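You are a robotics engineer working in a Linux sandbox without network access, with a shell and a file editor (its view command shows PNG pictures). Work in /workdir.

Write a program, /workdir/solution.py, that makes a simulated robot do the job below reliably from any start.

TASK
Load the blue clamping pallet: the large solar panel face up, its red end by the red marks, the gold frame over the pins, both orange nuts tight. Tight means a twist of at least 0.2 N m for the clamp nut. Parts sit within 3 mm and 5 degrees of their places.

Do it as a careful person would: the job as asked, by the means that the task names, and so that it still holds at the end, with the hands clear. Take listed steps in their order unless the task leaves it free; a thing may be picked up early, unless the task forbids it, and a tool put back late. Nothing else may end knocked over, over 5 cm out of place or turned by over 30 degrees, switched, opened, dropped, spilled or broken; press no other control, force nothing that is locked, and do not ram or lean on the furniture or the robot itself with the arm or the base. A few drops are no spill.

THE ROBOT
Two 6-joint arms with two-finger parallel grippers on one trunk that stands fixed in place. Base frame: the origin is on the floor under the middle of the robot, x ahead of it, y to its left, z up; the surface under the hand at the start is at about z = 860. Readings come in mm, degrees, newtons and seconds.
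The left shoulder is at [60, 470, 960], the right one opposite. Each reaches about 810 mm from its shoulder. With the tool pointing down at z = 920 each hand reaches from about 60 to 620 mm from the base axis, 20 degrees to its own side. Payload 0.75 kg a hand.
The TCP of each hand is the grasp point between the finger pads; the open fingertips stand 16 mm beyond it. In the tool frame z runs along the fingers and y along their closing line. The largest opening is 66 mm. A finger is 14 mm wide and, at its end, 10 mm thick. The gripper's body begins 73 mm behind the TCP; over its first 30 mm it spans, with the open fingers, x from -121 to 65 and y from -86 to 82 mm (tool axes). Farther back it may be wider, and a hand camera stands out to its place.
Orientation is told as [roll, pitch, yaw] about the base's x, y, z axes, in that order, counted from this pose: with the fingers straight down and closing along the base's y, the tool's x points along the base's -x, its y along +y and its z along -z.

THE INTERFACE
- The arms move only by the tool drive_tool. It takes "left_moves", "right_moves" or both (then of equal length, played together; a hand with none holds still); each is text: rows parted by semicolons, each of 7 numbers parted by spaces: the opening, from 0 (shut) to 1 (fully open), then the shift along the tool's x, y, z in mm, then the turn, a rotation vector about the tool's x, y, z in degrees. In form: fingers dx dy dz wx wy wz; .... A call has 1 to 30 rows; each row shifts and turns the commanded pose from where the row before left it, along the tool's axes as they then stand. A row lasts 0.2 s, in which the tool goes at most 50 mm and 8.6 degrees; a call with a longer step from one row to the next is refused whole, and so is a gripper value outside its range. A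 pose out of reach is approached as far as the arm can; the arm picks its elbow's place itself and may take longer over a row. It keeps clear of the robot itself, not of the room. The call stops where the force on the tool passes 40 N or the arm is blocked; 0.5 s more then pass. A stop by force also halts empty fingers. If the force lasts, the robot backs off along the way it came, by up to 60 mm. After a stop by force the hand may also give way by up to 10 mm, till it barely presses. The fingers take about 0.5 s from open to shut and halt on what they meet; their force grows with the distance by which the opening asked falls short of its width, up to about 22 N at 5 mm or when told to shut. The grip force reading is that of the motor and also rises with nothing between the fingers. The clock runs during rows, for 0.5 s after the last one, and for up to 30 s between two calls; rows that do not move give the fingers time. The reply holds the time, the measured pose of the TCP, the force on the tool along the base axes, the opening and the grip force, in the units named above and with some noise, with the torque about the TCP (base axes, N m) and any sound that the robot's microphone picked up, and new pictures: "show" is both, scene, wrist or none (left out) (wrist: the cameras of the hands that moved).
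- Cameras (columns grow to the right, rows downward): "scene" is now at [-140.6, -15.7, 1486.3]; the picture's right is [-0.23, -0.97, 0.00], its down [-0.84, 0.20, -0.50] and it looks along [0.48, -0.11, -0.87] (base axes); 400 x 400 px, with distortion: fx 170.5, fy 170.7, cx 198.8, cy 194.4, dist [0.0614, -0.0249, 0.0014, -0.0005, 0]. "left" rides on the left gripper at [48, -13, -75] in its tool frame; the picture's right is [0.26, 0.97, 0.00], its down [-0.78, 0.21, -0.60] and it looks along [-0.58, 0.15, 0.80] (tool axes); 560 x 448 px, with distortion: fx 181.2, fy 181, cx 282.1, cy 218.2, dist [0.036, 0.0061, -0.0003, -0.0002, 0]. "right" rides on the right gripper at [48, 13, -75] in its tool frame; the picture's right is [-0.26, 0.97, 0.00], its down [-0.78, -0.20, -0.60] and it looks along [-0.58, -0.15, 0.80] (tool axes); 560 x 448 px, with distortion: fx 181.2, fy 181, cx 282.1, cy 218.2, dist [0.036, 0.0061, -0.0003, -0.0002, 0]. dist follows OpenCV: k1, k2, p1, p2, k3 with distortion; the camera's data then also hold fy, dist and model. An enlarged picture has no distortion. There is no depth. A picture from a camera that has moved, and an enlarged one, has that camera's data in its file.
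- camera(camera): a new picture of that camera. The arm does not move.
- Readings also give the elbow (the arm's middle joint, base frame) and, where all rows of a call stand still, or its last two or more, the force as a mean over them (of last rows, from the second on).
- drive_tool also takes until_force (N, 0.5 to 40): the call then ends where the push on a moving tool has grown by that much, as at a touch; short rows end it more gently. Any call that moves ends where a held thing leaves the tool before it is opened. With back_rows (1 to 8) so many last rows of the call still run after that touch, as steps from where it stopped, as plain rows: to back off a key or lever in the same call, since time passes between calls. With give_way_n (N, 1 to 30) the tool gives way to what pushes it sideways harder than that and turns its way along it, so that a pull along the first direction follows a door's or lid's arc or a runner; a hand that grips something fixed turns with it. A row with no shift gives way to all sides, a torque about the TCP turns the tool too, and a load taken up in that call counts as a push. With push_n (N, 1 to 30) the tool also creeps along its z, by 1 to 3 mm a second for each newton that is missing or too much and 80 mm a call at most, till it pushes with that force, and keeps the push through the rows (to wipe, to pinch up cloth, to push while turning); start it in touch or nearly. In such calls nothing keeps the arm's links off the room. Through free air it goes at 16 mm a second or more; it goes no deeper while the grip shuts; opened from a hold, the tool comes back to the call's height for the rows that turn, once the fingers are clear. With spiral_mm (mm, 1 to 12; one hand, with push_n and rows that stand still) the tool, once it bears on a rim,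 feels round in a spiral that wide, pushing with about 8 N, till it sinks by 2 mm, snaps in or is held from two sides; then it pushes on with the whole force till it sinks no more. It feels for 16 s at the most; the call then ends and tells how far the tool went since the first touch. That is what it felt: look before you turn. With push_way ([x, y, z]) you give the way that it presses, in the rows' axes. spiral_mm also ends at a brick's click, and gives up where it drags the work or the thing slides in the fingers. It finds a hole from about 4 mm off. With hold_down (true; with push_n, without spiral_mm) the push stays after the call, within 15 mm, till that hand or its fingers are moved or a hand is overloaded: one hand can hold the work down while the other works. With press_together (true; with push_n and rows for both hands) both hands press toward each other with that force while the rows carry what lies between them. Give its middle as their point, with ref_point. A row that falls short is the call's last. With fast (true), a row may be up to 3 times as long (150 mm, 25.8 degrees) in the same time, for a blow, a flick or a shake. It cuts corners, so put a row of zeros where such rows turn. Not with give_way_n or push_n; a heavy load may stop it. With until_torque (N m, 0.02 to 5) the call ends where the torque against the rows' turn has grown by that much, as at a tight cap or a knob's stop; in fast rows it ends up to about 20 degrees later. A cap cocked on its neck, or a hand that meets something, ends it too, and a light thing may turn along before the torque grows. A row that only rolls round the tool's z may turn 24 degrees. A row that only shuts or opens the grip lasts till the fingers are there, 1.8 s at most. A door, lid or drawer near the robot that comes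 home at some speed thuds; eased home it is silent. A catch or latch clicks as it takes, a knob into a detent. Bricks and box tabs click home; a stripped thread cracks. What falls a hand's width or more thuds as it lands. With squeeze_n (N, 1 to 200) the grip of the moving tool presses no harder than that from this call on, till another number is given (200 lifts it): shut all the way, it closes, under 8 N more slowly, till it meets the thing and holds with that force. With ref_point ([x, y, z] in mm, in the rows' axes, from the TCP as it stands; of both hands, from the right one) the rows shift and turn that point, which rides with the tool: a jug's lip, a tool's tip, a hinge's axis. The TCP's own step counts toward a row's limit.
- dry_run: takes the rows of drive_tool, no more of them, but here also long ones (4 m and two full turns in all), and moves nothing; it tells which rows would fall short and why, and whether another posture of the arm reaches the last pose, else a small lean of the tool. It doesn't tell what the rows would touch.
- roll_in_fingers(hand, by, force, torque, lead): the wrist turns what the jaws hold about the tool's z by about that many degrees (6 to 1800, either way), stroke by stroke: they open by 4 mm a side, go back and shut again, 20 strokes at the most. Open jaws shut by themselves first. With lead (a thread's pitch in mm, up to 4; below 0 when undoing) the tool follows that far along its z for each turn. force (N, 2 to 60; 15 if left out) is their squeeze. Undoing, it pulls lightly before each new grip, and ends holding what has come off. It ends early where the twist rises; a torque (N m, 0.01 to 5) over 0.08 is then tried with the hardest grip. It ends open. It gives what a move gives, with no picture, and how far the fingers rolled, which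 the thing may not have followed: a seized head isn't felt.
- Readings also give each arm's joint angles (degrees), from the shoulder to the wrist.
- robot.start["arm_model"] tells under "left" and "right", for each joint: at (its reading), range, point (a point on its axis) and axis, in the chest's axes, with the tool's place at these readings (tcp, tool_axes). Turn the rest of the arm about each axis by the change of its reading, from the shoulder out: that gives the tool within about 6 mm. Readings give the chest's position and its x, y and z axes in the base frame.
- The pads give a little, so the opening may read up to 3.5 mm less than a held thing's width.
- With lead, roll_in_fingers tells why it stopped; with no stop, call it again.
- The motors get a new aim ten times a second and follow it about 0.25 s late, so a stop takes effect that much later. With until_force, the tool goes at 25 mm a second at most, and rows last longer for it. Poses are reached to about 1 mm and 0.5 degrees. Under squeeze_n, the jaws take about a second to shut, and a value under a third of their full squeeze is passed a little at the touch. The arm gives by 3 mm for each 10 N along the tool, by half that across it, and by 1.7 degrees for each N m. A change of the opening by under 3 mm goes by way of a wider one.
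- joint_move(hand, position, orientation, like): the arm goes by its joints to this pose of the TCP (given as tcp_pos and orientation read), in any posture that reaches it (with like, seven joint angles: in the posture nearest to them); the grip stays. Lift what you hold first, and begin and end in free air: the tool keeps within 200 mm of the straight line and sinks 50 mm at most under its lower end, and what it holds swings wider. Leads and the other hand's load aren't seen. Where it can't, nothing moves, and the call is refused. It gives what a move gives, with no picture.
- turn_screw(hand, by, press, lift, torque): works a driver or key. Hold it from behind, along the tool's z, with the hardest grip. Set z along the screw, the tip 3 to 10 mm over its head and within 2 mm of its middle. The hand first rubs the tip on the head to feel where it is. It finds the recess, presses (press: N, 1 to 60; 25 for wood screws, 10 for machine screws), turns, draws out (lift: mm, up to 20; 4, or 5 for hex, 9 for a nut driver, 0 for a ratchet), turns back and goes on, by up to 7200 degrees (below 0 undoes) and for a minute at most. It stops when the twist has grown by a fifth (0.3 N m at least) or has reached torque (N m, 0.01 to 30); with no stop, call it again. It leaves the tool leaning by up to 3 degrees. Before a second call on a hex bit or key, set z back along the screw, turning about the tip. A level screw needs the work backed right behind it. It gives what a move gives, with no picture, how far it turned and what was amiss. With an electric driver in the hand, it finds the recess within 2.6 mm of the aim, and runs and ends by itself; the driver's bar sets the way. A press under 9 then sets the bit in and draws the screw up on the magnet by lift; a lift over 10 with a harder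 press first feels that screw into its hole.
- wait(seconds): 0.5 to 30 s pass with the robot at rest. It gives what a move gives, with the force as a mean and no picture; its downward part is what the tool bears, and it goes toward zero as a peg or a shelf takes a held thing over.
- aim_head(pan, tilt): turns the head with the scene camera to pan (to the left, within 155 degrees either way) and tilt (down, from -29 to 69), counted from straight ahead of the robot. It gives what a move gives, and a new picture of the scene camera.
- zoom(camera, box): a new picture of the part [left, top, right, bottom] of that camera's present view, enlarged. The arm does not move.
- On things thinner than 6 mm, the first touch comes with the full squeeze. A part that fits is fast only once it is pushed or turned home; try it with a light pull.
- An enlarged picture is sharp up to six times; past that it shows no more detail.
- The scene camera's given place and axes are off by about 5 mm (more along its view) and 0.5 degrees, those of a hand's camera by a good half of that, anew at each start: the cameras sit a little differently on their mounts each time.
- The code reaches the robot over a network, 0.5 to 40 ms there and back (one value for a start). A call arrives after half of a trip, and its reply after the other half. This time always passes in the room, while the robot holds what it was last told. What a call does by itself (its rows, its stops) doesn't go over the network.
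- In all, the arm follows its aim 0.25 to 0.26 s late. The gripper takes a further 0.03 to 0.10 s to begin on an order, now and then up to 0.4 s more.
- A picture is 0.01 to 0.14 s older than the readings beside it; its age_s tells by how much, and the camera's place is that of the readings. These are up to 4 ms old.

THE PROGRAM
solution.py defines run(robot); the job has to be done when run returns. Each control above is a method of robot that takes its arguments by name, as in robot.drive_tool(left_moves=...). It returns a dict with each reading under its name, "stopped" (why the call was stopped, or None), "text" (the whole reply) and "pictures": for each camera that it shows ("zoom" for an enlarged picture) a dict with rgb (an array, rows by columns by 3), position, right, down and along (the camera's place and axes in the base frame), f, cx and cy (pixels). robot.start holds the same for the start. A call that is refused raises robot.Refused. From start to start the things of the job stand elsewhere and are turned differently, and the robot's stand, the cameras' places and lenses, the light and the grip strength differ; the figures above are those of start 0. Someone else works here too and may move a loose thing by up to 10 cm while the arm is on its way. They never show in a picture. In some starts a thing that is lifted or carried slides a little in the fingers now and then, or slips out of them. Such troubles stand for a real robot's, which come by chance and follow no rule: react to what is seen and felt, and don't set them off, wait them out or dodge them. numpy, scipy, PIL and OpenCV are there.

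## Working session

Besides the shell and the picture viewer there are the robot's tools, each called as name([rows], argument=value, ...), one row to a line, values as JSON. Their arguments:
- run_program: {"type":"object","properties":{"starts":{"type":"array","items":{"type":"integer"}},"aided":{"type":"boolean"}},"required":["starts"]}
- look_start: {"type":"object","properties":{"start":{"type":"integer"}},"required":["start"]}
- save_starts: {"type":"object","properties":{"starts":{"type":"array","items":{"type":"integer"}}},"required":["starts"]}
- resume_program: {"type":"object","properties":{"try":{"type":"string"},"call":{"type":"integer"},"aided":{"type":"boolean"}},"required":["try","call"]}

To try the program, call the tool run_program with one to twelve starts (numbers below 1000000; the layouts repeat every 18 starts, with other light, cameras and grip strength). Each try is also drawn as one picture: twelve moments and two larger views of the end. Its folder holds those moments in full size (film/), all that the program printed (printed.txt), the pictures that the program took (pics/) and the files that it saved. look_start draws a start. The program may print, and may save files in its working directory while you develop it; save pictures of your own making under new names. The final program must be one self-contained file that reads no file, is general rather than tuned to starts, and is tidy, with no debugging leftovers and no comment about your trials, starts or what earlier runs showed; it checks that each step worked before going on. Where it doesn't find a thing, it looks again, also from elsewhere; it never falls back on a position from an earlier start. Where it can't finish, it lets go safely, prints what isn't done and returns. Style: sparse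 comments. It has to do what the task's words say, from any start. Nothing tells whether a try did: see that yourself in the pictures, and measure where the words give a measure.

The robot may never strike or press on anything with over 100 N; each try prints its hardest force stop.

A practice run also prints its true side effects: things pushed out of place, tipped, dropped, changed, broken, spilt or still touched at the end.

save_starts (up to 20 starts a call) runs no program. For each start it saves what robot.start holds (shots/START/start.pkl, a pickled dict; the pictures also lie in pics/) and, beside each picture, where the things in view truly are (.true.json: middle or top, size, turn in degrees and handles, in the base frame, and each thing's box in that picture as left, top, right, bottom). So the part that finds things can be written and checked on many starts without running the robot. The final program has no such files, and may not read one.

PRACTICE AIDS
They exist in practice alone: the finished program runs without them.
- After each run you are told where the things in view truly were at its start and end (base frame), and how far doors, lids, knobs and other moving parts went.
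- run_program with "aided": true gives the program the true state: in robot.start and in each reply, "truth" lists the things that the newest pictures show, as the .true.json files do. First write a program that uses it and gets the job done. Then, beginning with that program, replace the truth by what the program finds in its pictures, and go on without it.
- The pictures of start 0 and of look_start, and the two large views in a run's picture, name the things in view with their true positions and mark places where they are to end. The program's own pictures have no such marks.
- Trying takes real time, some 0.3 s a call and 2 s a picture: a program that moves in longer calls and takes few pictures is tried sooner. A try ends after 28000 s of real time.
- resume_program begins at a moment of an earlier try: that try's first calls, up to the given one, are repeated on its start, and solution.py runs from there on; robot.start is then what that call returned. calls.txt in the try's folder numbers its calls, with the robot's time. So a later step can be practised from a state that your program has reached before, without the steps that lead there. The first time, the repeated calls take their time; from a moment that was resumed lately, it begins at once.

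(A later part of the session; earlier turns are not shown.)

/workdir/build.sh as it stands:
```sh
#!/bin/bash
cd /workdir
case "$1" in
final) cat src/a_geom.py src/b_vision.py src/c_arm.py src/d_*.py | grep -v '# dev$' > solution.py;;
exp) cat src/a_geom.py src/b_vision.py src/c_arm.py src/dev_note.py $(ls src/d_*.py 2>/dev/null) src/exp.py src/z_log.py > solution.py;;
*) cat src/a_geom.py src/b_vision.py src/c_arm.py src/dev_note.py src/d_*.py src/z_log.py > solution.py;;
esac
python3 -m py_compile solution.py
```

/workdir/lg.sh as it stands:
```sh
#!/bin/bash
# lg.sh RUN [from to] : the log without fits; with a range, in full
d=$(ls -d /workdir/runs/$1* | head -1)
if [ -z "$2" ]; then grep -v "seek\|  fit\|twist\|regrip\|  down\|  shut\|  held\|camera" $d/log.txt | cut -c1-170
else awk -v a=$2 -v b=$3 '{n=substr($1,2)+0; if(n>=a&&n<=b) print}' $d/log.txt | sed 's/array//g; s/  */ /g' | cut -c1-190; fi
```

run_program(starts=[123,126,128,90,129,130], aided=true)

```text
start 123: the program ran to its end; ended at 1013 s after 976 calls; force stops 0; side effects: none; picture: runs/048_start123/film.png
truly, at the start (base frame, mm): clamping pallet middle [401.0, -69.0, 878.0], turned 64.0 degrees; large solar panel middle [340.0, -280.0, 866.0], turned 66.0 degrees; clamp frame middle [386.0, 104.0, 864.0], turned 14.0 degrees; clamp nut middle [265.0, 230.0, 867.0], turned 162.0 degrees; clamp nut middle [455.0, 251.0, 867.0], turned 51.0 degrees; belt switch middle [575.0, 155.0, 924.0], turned to 50.0 degrees (shut 0.0, open 100.0); stopper switch middle [575.0, 100.0, 924.0], turned to 0.0 degrees (shut 0.0, open 90.0); clamp switch middle [575.0, 45.0, 924.0], turned to 0.0 degrees (shut 0.0, open 90.0); ribbed parts board middle [393.0, -298.0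, 867.0], turned -114.0 degrees; reset button middle [575.0, -10.0, 917.0], slid to -0.0 (shut 0.0, open 4.0); emergency stop button middle [575.0, -130.0, 939.0], slid to 0.0 (shut 0.0, open 8.0); main switch middle [575.0, -65.0, 923.0], turned to 90.0 degrees (shut 0.0, open 90.0); wiping sponge middle [550.0, -222.0, 871.0]; ink pad middle [553.0, -300.0, 865.0], turned -90.0 degrees
truly, at the end (base frame, mm): clamping pallet middle [353.0, 62.0, 878.0], turned 95.0 degrees; large solar panel middle [354.0, 62.0, 879.0], turned 95.0 degrees; clamp frame middle [354.0, 62.0, 885.0], turned 95.0 degrees; clamp nut middle [349.0, 123.0, 896.0], turned -9.0 degrees; clamp nut middle [358.0, 1.0, 896.0], turned -113.0 degrees; ribbed parts board middle [393.0, -298.0, 867.0], turned -114.0 degrees; rubber stamp middle [555.0, -362.0, 890.0], turned -2.0 degrees; ink pad middle [553.0, -300.0, 865.0], turned -90.0 degrees; wiping sponge middle [550.0, -222.0, 871.0]; belt switch middle [575.0, 155.0, 924.0], turned to 50.0 degrees (shut 0.0, open 100.0); emergency stop button middle [575.0, -130.0, 939.0], slid to 0.0 (shut 0.0, open 8.0)
truly, parts that move: belt switch turns from 0 (shut) to 100 (open) degrees: 50 at the start, 50 to 50 on the way, 50 at the end; stopper switch turns from 0 (shut) to 90 (open) degrees: 0 at the start, 0 to 0 on the way, 0 at the end; clamp switch turns from 0 (shut) to 90 (open) degrees: 0 at the start, 0 to 0 on the way, 0 at the end; reset button slides from 0 (shut) to 4 (open) mm: -0 at the start, -0 to -0 on the way, -0 at the end; emergency stop button slides from 0 (shut) to 8 (open) mm: 0 at the start, 0 to 0 on the way, 0 at the end; main switch turns from 0 (shut) to 90 (open) degrees: 90 at the start, 90 to 90 on the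 way, 90 at the end; supplies cupboard door turns from 0 (shut) to 110 (open) degrees: 0 at the start, 0 to 0 on the way, 0 at the end; test button slides from 0 (shut) to 4 (open) mm: -0 at the start, -0 to -0 on the way, -0 at the end
0 troubles:  || The pallet is loaded and both nuts are tight.

start 126: the program ran to its end; ended at 421 s after 339 calls; force stops 0; side effects: none; picture: runs/048_start126/film.png
truly, at the start (base frame, mm): clamping pallet middle [358.0, -75.0, 878.0], turned 7.0 degrees; large solar panel middle [311.0, -206.0, 875.0], turned -82.0 degrees; clamp frame middle [420.0, 52.0, 864.0], turned -8.0 degrees; clamp nut middle [450.0, 145.0, 867.0], turned 6.0 degrees; clamp nut middle [434.0, 195.0, 867.0], turned -55.0 degrees; ribbed parts board middle [337.0, -259.0, 867.0], turned -92.0 degrees; emergency stop button middle [575.0, -130.0, 939.0], slid to 0.0 (shut 0.0, open 8.0); stopper switch middle [575.0, 100.0, 924.0], turned to 0.0 degrees (shut 0.0, open 90.0); main switch middle [575.0, -65.0, 923.0], turned to 90.0 degrees (shut 0.0, open 90.0); belt switch middle [575.0, 155.0, 924.0], turned to 50.0 degrees (shut 0.0, open 100.0); clamp switch middle [575.0, 45.0, 924.0], turned to 0.0 degrees (shut 0.0, open 90.0); reset button middle [575.0, -10.0, 917.0], slid to -0.0 (shut 0.0, open 4.0); wiping sponge middle [550.0, -222.0, 871.0]; ink pad middle [553.0, -300.0, 865.0], turned -90.0 degrees; rubber stamp middle [555.0, -362.0, 890.0], turned -2.0 degrees
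truly, at the end (base frame, mm): clamping pallet middle [358.0, -75.0, 878.0], turned 7.0 degrees; large solar panel middle [303.0, -171.0, 871.0], turned -38.0 degrees; clamp frame middle [420.0, 52.0, 864.0], turned -8.0 degrees; clamp nut middle [450.0, 145.0, 867.0], turned 6.0 degrees; clamp nut middle [434.0, 195.0, 867.0], turned -55.0 degrees; ribbed parts board middle [339.0, -259.0, 867.0], turned -92.0 degrees; rubber stamp middle [555.0, -362.0, 890.0], turned -2.0 degrees; ink pad middle [553.0, -300.0, 865.0], turned -90.0 degrees; wiping sponge middle [550.0, -222.0, 871.0]; belt switch middle [575.0, 155.0, 924.0], turned to 50.0 degrees (shut 0.0, open 100.0); emergency stop button middle [575.0, -130.0, 939.0], slid to 0.0 (shut 0.0, open 8.0)
truly, parts that move: emergency stop button slides from 0 (shut) to 8 (open) mm: 0 at the start, 0 to 0 on the way, 0 at the end; stopper switch turns from 0 (shut) to 90 (open) degrees: 0 at the start, 0 to 0 on the way, 0 at the end; main switch turns from 0 (shut) to 90 (open) degrees: 90 at the start, 90 to 90 on the way, 90 at the end; belt switch turns from 0 (shut) to 100 (open) degrees: 50 at the start, 50 to 50 on the way, 50 at the end; clamp switch turns from 0 (shut) to 90 (open) degrees: 0 at the start, 0 to 0 on the way, 0 at the end; reset button slides from 0 (shut) to 4 (open) mm: -0 at the start, -0 to -0 on the way, -0 at the end
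25 troubles: #47 right arm was stopped: stopped in row 8 (right hand): th | #63 panel cannot be found | #75 panel cannot be found | #87 panel cannot be found || Not done: panel, frame, nut, nut. Last trouble: the panel cannot be found.

start 128: the program ran to its end; ended at 970 s after 934 calls; force stops 0; side effects: none; picture: runs/048_start128/film.png
truly, at the start (base frame, mm): clamping pallet middle [501.0, 54.0, 878.0], turned 81.0 degrees; large solar panel middle [494.0, -188.0, 864.0], turned 20.0 degrees; clamp frame middle [350.0, 107.0, 864.0], turned 71.0 degrees; clamp nut middle [343.0, 241.0, 867.0], turned 117.0 degrees; clamp nut middle [410.0, 249.0, 867.0], turned -102.0 degrees; ribbed parts board middle [407.0, -215.0, 867.0], turned -83.0 degrees; emergency stop button middle [625.0, -30.0, 939.0], slid to 0.0 (shut 0.0, open 8.0); belt switch middle [625.0, 255.0, 924.0], turned to 50.0 degrees (shut 0.0, open 100.0); stopper switch middle [625.0, 200.0, 924.0], turned to 0.0 degrees (shut 0.0, open 90.0); main switch middle [625.0, 35.0, 923.0], turned to 90.0 degrees (shut 0.0, open 90.0); wiping sponge middle [600.0, -122.0, 871.0]; clamp switch middle [625.0, 145.0, 924.0], turned to 0.0 degrees (shut 0.0, open 90.0); reset button middle [625.0, 90.0, 917.0], slid to -0.0 (shut 0.0, open 4.0); ink pad middle [603.0, -200.0, 865.0], turned -90.0 degrees; rubber stamp middle [605.0, -262.0, 890.0], turned -2.0 degrees
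truly, at the end (base frame, mm): clamping pallet middle [375.0, 21.0, 878.0], turned 91.0 degrees; large solar panel middle [375.0, 21.0, 879.0], turned 91.0 degrees; clamp frame middle [375.0, 21.0, 885.0], turned 91.0 degrees; clamp nut middle [376.0, -40.0, 896.0], turned 32.0 degrees; clamp nut middle [374.0, 82.0, 896.0], turned -6.0 degrees; ribbed parts board middle [407.0, -215.0, 867.0], turned -83.0 degrees; rubber stamp middle [605.0, -262.0, 890.0], turned -2.0 degrees; belt switch middle [625.0, 255.0, 924.0], turned to 50.0 degrees (shut 0.0, open 100.0); stopper switch middle [625.0, 200.0, 924.0], turned to 0.0 degrees (shut 0.0, open 90.0); ink pad middle [603.0, -200.0, 865.0], turned -90.0 degrees
truly, parts that move: emergency stop button slides from 0 (shut) to 8 (open) mm: 0 at the start, 0 to 0 on the way, 0 at the end; belt switch turns from 0 (shut) to 100 (open) degrees: 50 at the start, 50 to 50 on the way, 50 at the end; stopper switch turns from 0 (shut) to 90 (open) degrees: 0 at the start, 0 to 0 on the way, 0 at the end; main switch turns from 0 (shut) to 90 (open) degrees: 90 at the start, 90 to 90 on the way, 90 at the end; clamp switch turns from 0 (shut) to 90 (open) degrees: 0 at the start, 0 to 0 on the way, 0 at the end; reset button slides from 0 (shut) to 4 (open) mm: -0 at the start, -0 to -0 on the way, -0 at the end; test button slides from 0 (shut) to 4 (open) mm: -0 at the start, -0 to -0 on the way, -0 at the end; supplies cupboard door turns from 0 (shut) to 110 (open) degrees: 0 at the start, 0 to 0 on the way, 0 at the end
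1 troubles: #70 panel is not where it was || The pallet is loaded and both nuts are tight.

start 90: the program ran to its end; ended at 1097 s after 1088 calls; force stops 0; side effects: none; picture: runs/048_start90/film.png
truly, at the start (base frame, mm): clamping pallet middle [358.0, -75.0, 878.0], turned 7.0 degrees; large solar panel middle [311.0, -206.0, 875.0], turned -82.0 degrees; clamp frame middle [420.0, 52.0, 864.0], turned -8.0 degrees; clamp nut middle [450.0, 145.0, 867.0], turned 6.0 degrees; clamp nut middle [434.0, 196.0, 867.0], turned -55.0 degrees; ribbed parts board middle [338.0, -259.0, 867.0], turned -92.0 degrees; emergency stop button middle [575.0, -130.0, 939.0], slid to 0.0 (shut 0.0, open 8.0); main switch middle [575.0, -65.0, 923.0], turned to 90.0 degrees (shut 0.0, open 90.0); reset button middle [575.0, -10.0, 917.0], slid to -0.0 (shut 0.0, open 4.0); stopper switch middle [575.0, 100.0, 924.0], turned to 0.0 degrees (shut 0.0, open 90.0); clamp switch middle [575.0, 45.0, 924.0], turned to 0.0 degrees (shut 0.0, open 90.0); belt switch middle [575.0, 155.0, 924.0], turned to 50.0 degrees (shut 0.0, open 100.0); wiping sponge middle [550.0, -222.0, 871.0]; ink pad middle [553.0, -300.0, 865.0], turned -90.0 degrees; rubber stamp middle [555.0, -362.0, 890.0], turned -2.0 degrees
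truly, at the end (base frame, mm): clamping pallet middle [388.0, 50.0, 878.0], turned 85.0 degrees; large solar panel middle [388.0, 51.0, 879.0], turned 85.0 degrees; clamp frame middle [388.0, 51.0, 885.0], turned 86.0 degrees; clamp nut middle [393.0, 111.0, 896.0], turned 116.0 degrees; clamp nut middle [383.0, -10.0, 896.0], turned 57.0 degrees; ribbed parts board middle [341.0, -259.0, 867.0], turned -93.0 degrees; rubber stamp middle [555.0, -362.0, 890.0], turned -2.0 degrees; ink pad middle [553.0, -300.0, 865.0], turned -90.0 degrees; wiping sponge middle [550.0, -222.0, 871.0]; belt switch middle [575.0, 155.0, 924.0], turned to 50.0 degrees (shut 0.0, open 100.0); emergency stop button middle [575.0, -130.0, 939.0], slid to 0.0 (shut 0.0, open 8.0); pass bin middle [680.0, -315.0, 877.0], turned -90.0 degrees
truly, parts that move: emergency stop button slides from 0 (shut) to 8 (open) mm: 0 at the start, 0 to 0 on the way, 0 at the end; main switch turns from 0 (shut) to 90 (open) degrees: 90 at the start, 90 to 90 on the way, 90 at the end; reset button slides from 0 (shut) to 4 (open) mm: -0 at the start, -0 to -0 on the way, -0 at the end; stopper switch turns from 0 (shut) to 90 (open) degrees: 0 at the start, 0 to 0 on the way, 0 at the end; clamp switch turns from 0 (shut) to 90 (open) degrees: 0 at the start, 0 to 0 on the way, 0 at the end; belt switch turns from 0 (shut) to 100 (open) degrees: 50 at the start, 50 to 50 on the way, 50 at the end; supplies cupboard door turns from 0 (shut) to 110 (open) degrees: 0 at the start, 0 to 0 on the way, 0 at the end; test button slides from 0 (shut) to 4 (open) mm: -0 at the start, -0 to -0 on the way, -0 at the end
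2 troubles: #64 pallet is not where it was | #195 left arm was stopped: stopped in row 1 (left hand): the || The pallet is loaded and both nuts are tight.

start 129: the program ran to its end; ended at 870 s after 827 calls; force stops 0; side effects: none; picture: runs/048_start129/film.png
truly, at the start (base frame, mm): clamping pallet middle [373.0, -68.0, 878.0], turned 17.0 degrees; large solar panel middle [308.0, -323.0, 875.0], turned 61.0 degrees; clamp frame middle [411.0, 69.0, 864.0], turned -11.0 degrees; clamp nut middle [395.0, 197.0, 867.0], turned 176.0 degrees; clamp nut middle [461.0, 155.0, 867.0], turned -3.0 degrees; ribbed parts board middle [331.0, -283.0, 867.0], turned -92.0 degrees; emergency stop button middle [575.0, -130.0, 939.0], slid to 0.0 (shut 0.0, open 8.0); stopper switch middle [575.0, 100.0, 924.0], turned to 0.0 degrees (shut 0.0, open 90.0); clamp switch middle [575.0, 45.0, 924.0], turned to 0.0 degrees (shut 0.0, open 90.0); belt switch middle [575.0, 155.0, 924.0], turned to 50.0 degrees (shut 0.0, open 100.0); main switch middle [575.0, -65.0, 923.0], turned to 90.0 degrees (shut 0.0, open 90.0); wiping sponge middle [550.0, -222.0, 871.0]; reset button middle [575.0, -10.0, 917.0], slid to -0.0 (shut 0.0, open 4.0); ink pad middle [553.0, -300.0, 865.0], turned -90.0 degrees; rubber stamp middle [555.0, -362.0, 890.0], turned -2.0 degrees
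truly, at the end (base frame, mm): clamping pallet middle [362.0, 35.0, 878.0], turned 83.0 degrees; large solar panel middle [362.0, 34.0, 879.0], turned 83.0 degrees; clamp frame middle [362.0, 34.0, 885.0], turned 84.0 degrees; clamp nut middle [369.0, 95.0, 896.0], turned -76.0 degrees; clamp nut middle [355.0, -26.0, 896.0], turned -46.0 degrees; ribbed parts board middle [328.0, -281.0, 867.0], turned -95.0 degrees; rubber stamp middle [555.0, -362.0, 890.0], turned -2.0 degrees; ink pad middle [553.0, -300.0, 865.0], turned -90.0 degrees; wiping sponge middle [550.0, -222.0, 871.0]; belt switch middle [575.0, 155.0, 924.0], turned to 50.0 degrees (shut 0.0, open 100.0); emergency stop button middle [575.0, -130.0, 939.0], slid to 0.0 (shut 0.0, open 8.0)
truly, parts that move: emergency stop button slides from 0 (shut) to 8 (open) mm: 0 at the start, 0 to 0 on the way, 0 at the end; stopper switch turns from 0 (shut) to 90 (open) degrees: 0 at the start, 0 to 0 on the way, 0 at the end; clamp switch turns from 0 (shut) to 90 (open) degrees: 0 at the start, 0 to 0 on the way, 0 at the end; belt switch turns from 0 (shut) to 100 (open) degrees: 50 at the start, 50 to 50 on the way, 50 at the end; main switch turns from 0 (shut) to 90 (open) degrees: 90 at the start, 90 to 90 on the way, 90 at the end; reset button slides from 0 (shut) to 4 (open) mm: -0 at the start, -0 to -0 on the way, -0 at the end; supplies cupboard door turns from 0 (shut) to 110 (open) degrees: 0 at the start, 0 to 0 on the way, 0 at the end; test button slides from 0 (shut) to 4 (open) mm: -0 at the start, -0 to -0 on the way, -0 at the end
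2 troubles: #19 panel is not where it was | #33 panel is not where it was || The pallet is loaded and both nuts are tight.

start 130: the program ran to its end; ended at 971 s after 900 calls; force stops 0; side effects: none; picture: runs/048_start130/film.png
truly, at the start (base frame, mm): clamping pallet middle [552.0, -3.0, 878.0], turned -124.0 degrees; large solar panel middle [457.0, -212.0, 871.0], turned -21.0 degrees; clamp frame middle [565.0, 171.0, 864.0], turned 179.0 degrees; clamp nut middle [489.0, 254.0, 867.0], turned 125.0 degrees; clamp nut middle [423.0, 270.0, 867.0], turned -144.0 degrees; ribbed parts board middle [504.0, -215.0, 867.0], turned -88.0 degrees
truly, at the end (base frame, mm): clamping pallet middle [454.0, 69.0, 878.0], turned -81.0 degrees; large solar panel middle [454.0, 70.0, 879.0], turned -81.0 degrees; clamp frame middle [454.0, 69.0, 885.0], turned -81.0 degrees; clamp nut middle [463.0, 9.0, 896.0], turned 40.0 degrees; clamp nut middle [444.0, 130.0, 896.0], turned 51.0 degrees; ribbed parts board middle [501.0, -219.0, 867.0], turned -88.0 degrees
truly, parts that move: belt switch turns from 0 (shut) to 100 (open) degrees: 50 at the start, 50 to 50 on the way, 50 at the end; stopper switch turns from 0 (shut) to 90 (open) degrees: 0 at the start, 0 to 0 on the way, 0 at the end; emergency stop button slides from 0 (shut) to 8 (open) mm: 0 at the start, 0 to 0 on the way, 0 at the end; main switch turns from 0 (shut) to 90 (open) degrees: 90 at the start, 90 to 90 on the way, 90 at the end; reset button slides from 0 (shut) to 4 (open) mm: -0 at the start, -0 to -0 on the way, -0 at the end; clamp switch turns from 0 (shut) to 90 (open) degrees: 0 at the start, 0 to 0 on the way, 0 at the end; supplies cupboard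 door turns from 0 (shut) to 110 (open) degrees: 0 at the start, 0 to 0 on the way, 0 at the end; test button slides from 0 (shut) to 4 (open) mm: -0 at the start, -0 to -0 on the way, -0 at the end
0 troubles:  || The pallet is loaded and both nuts are tight.
```

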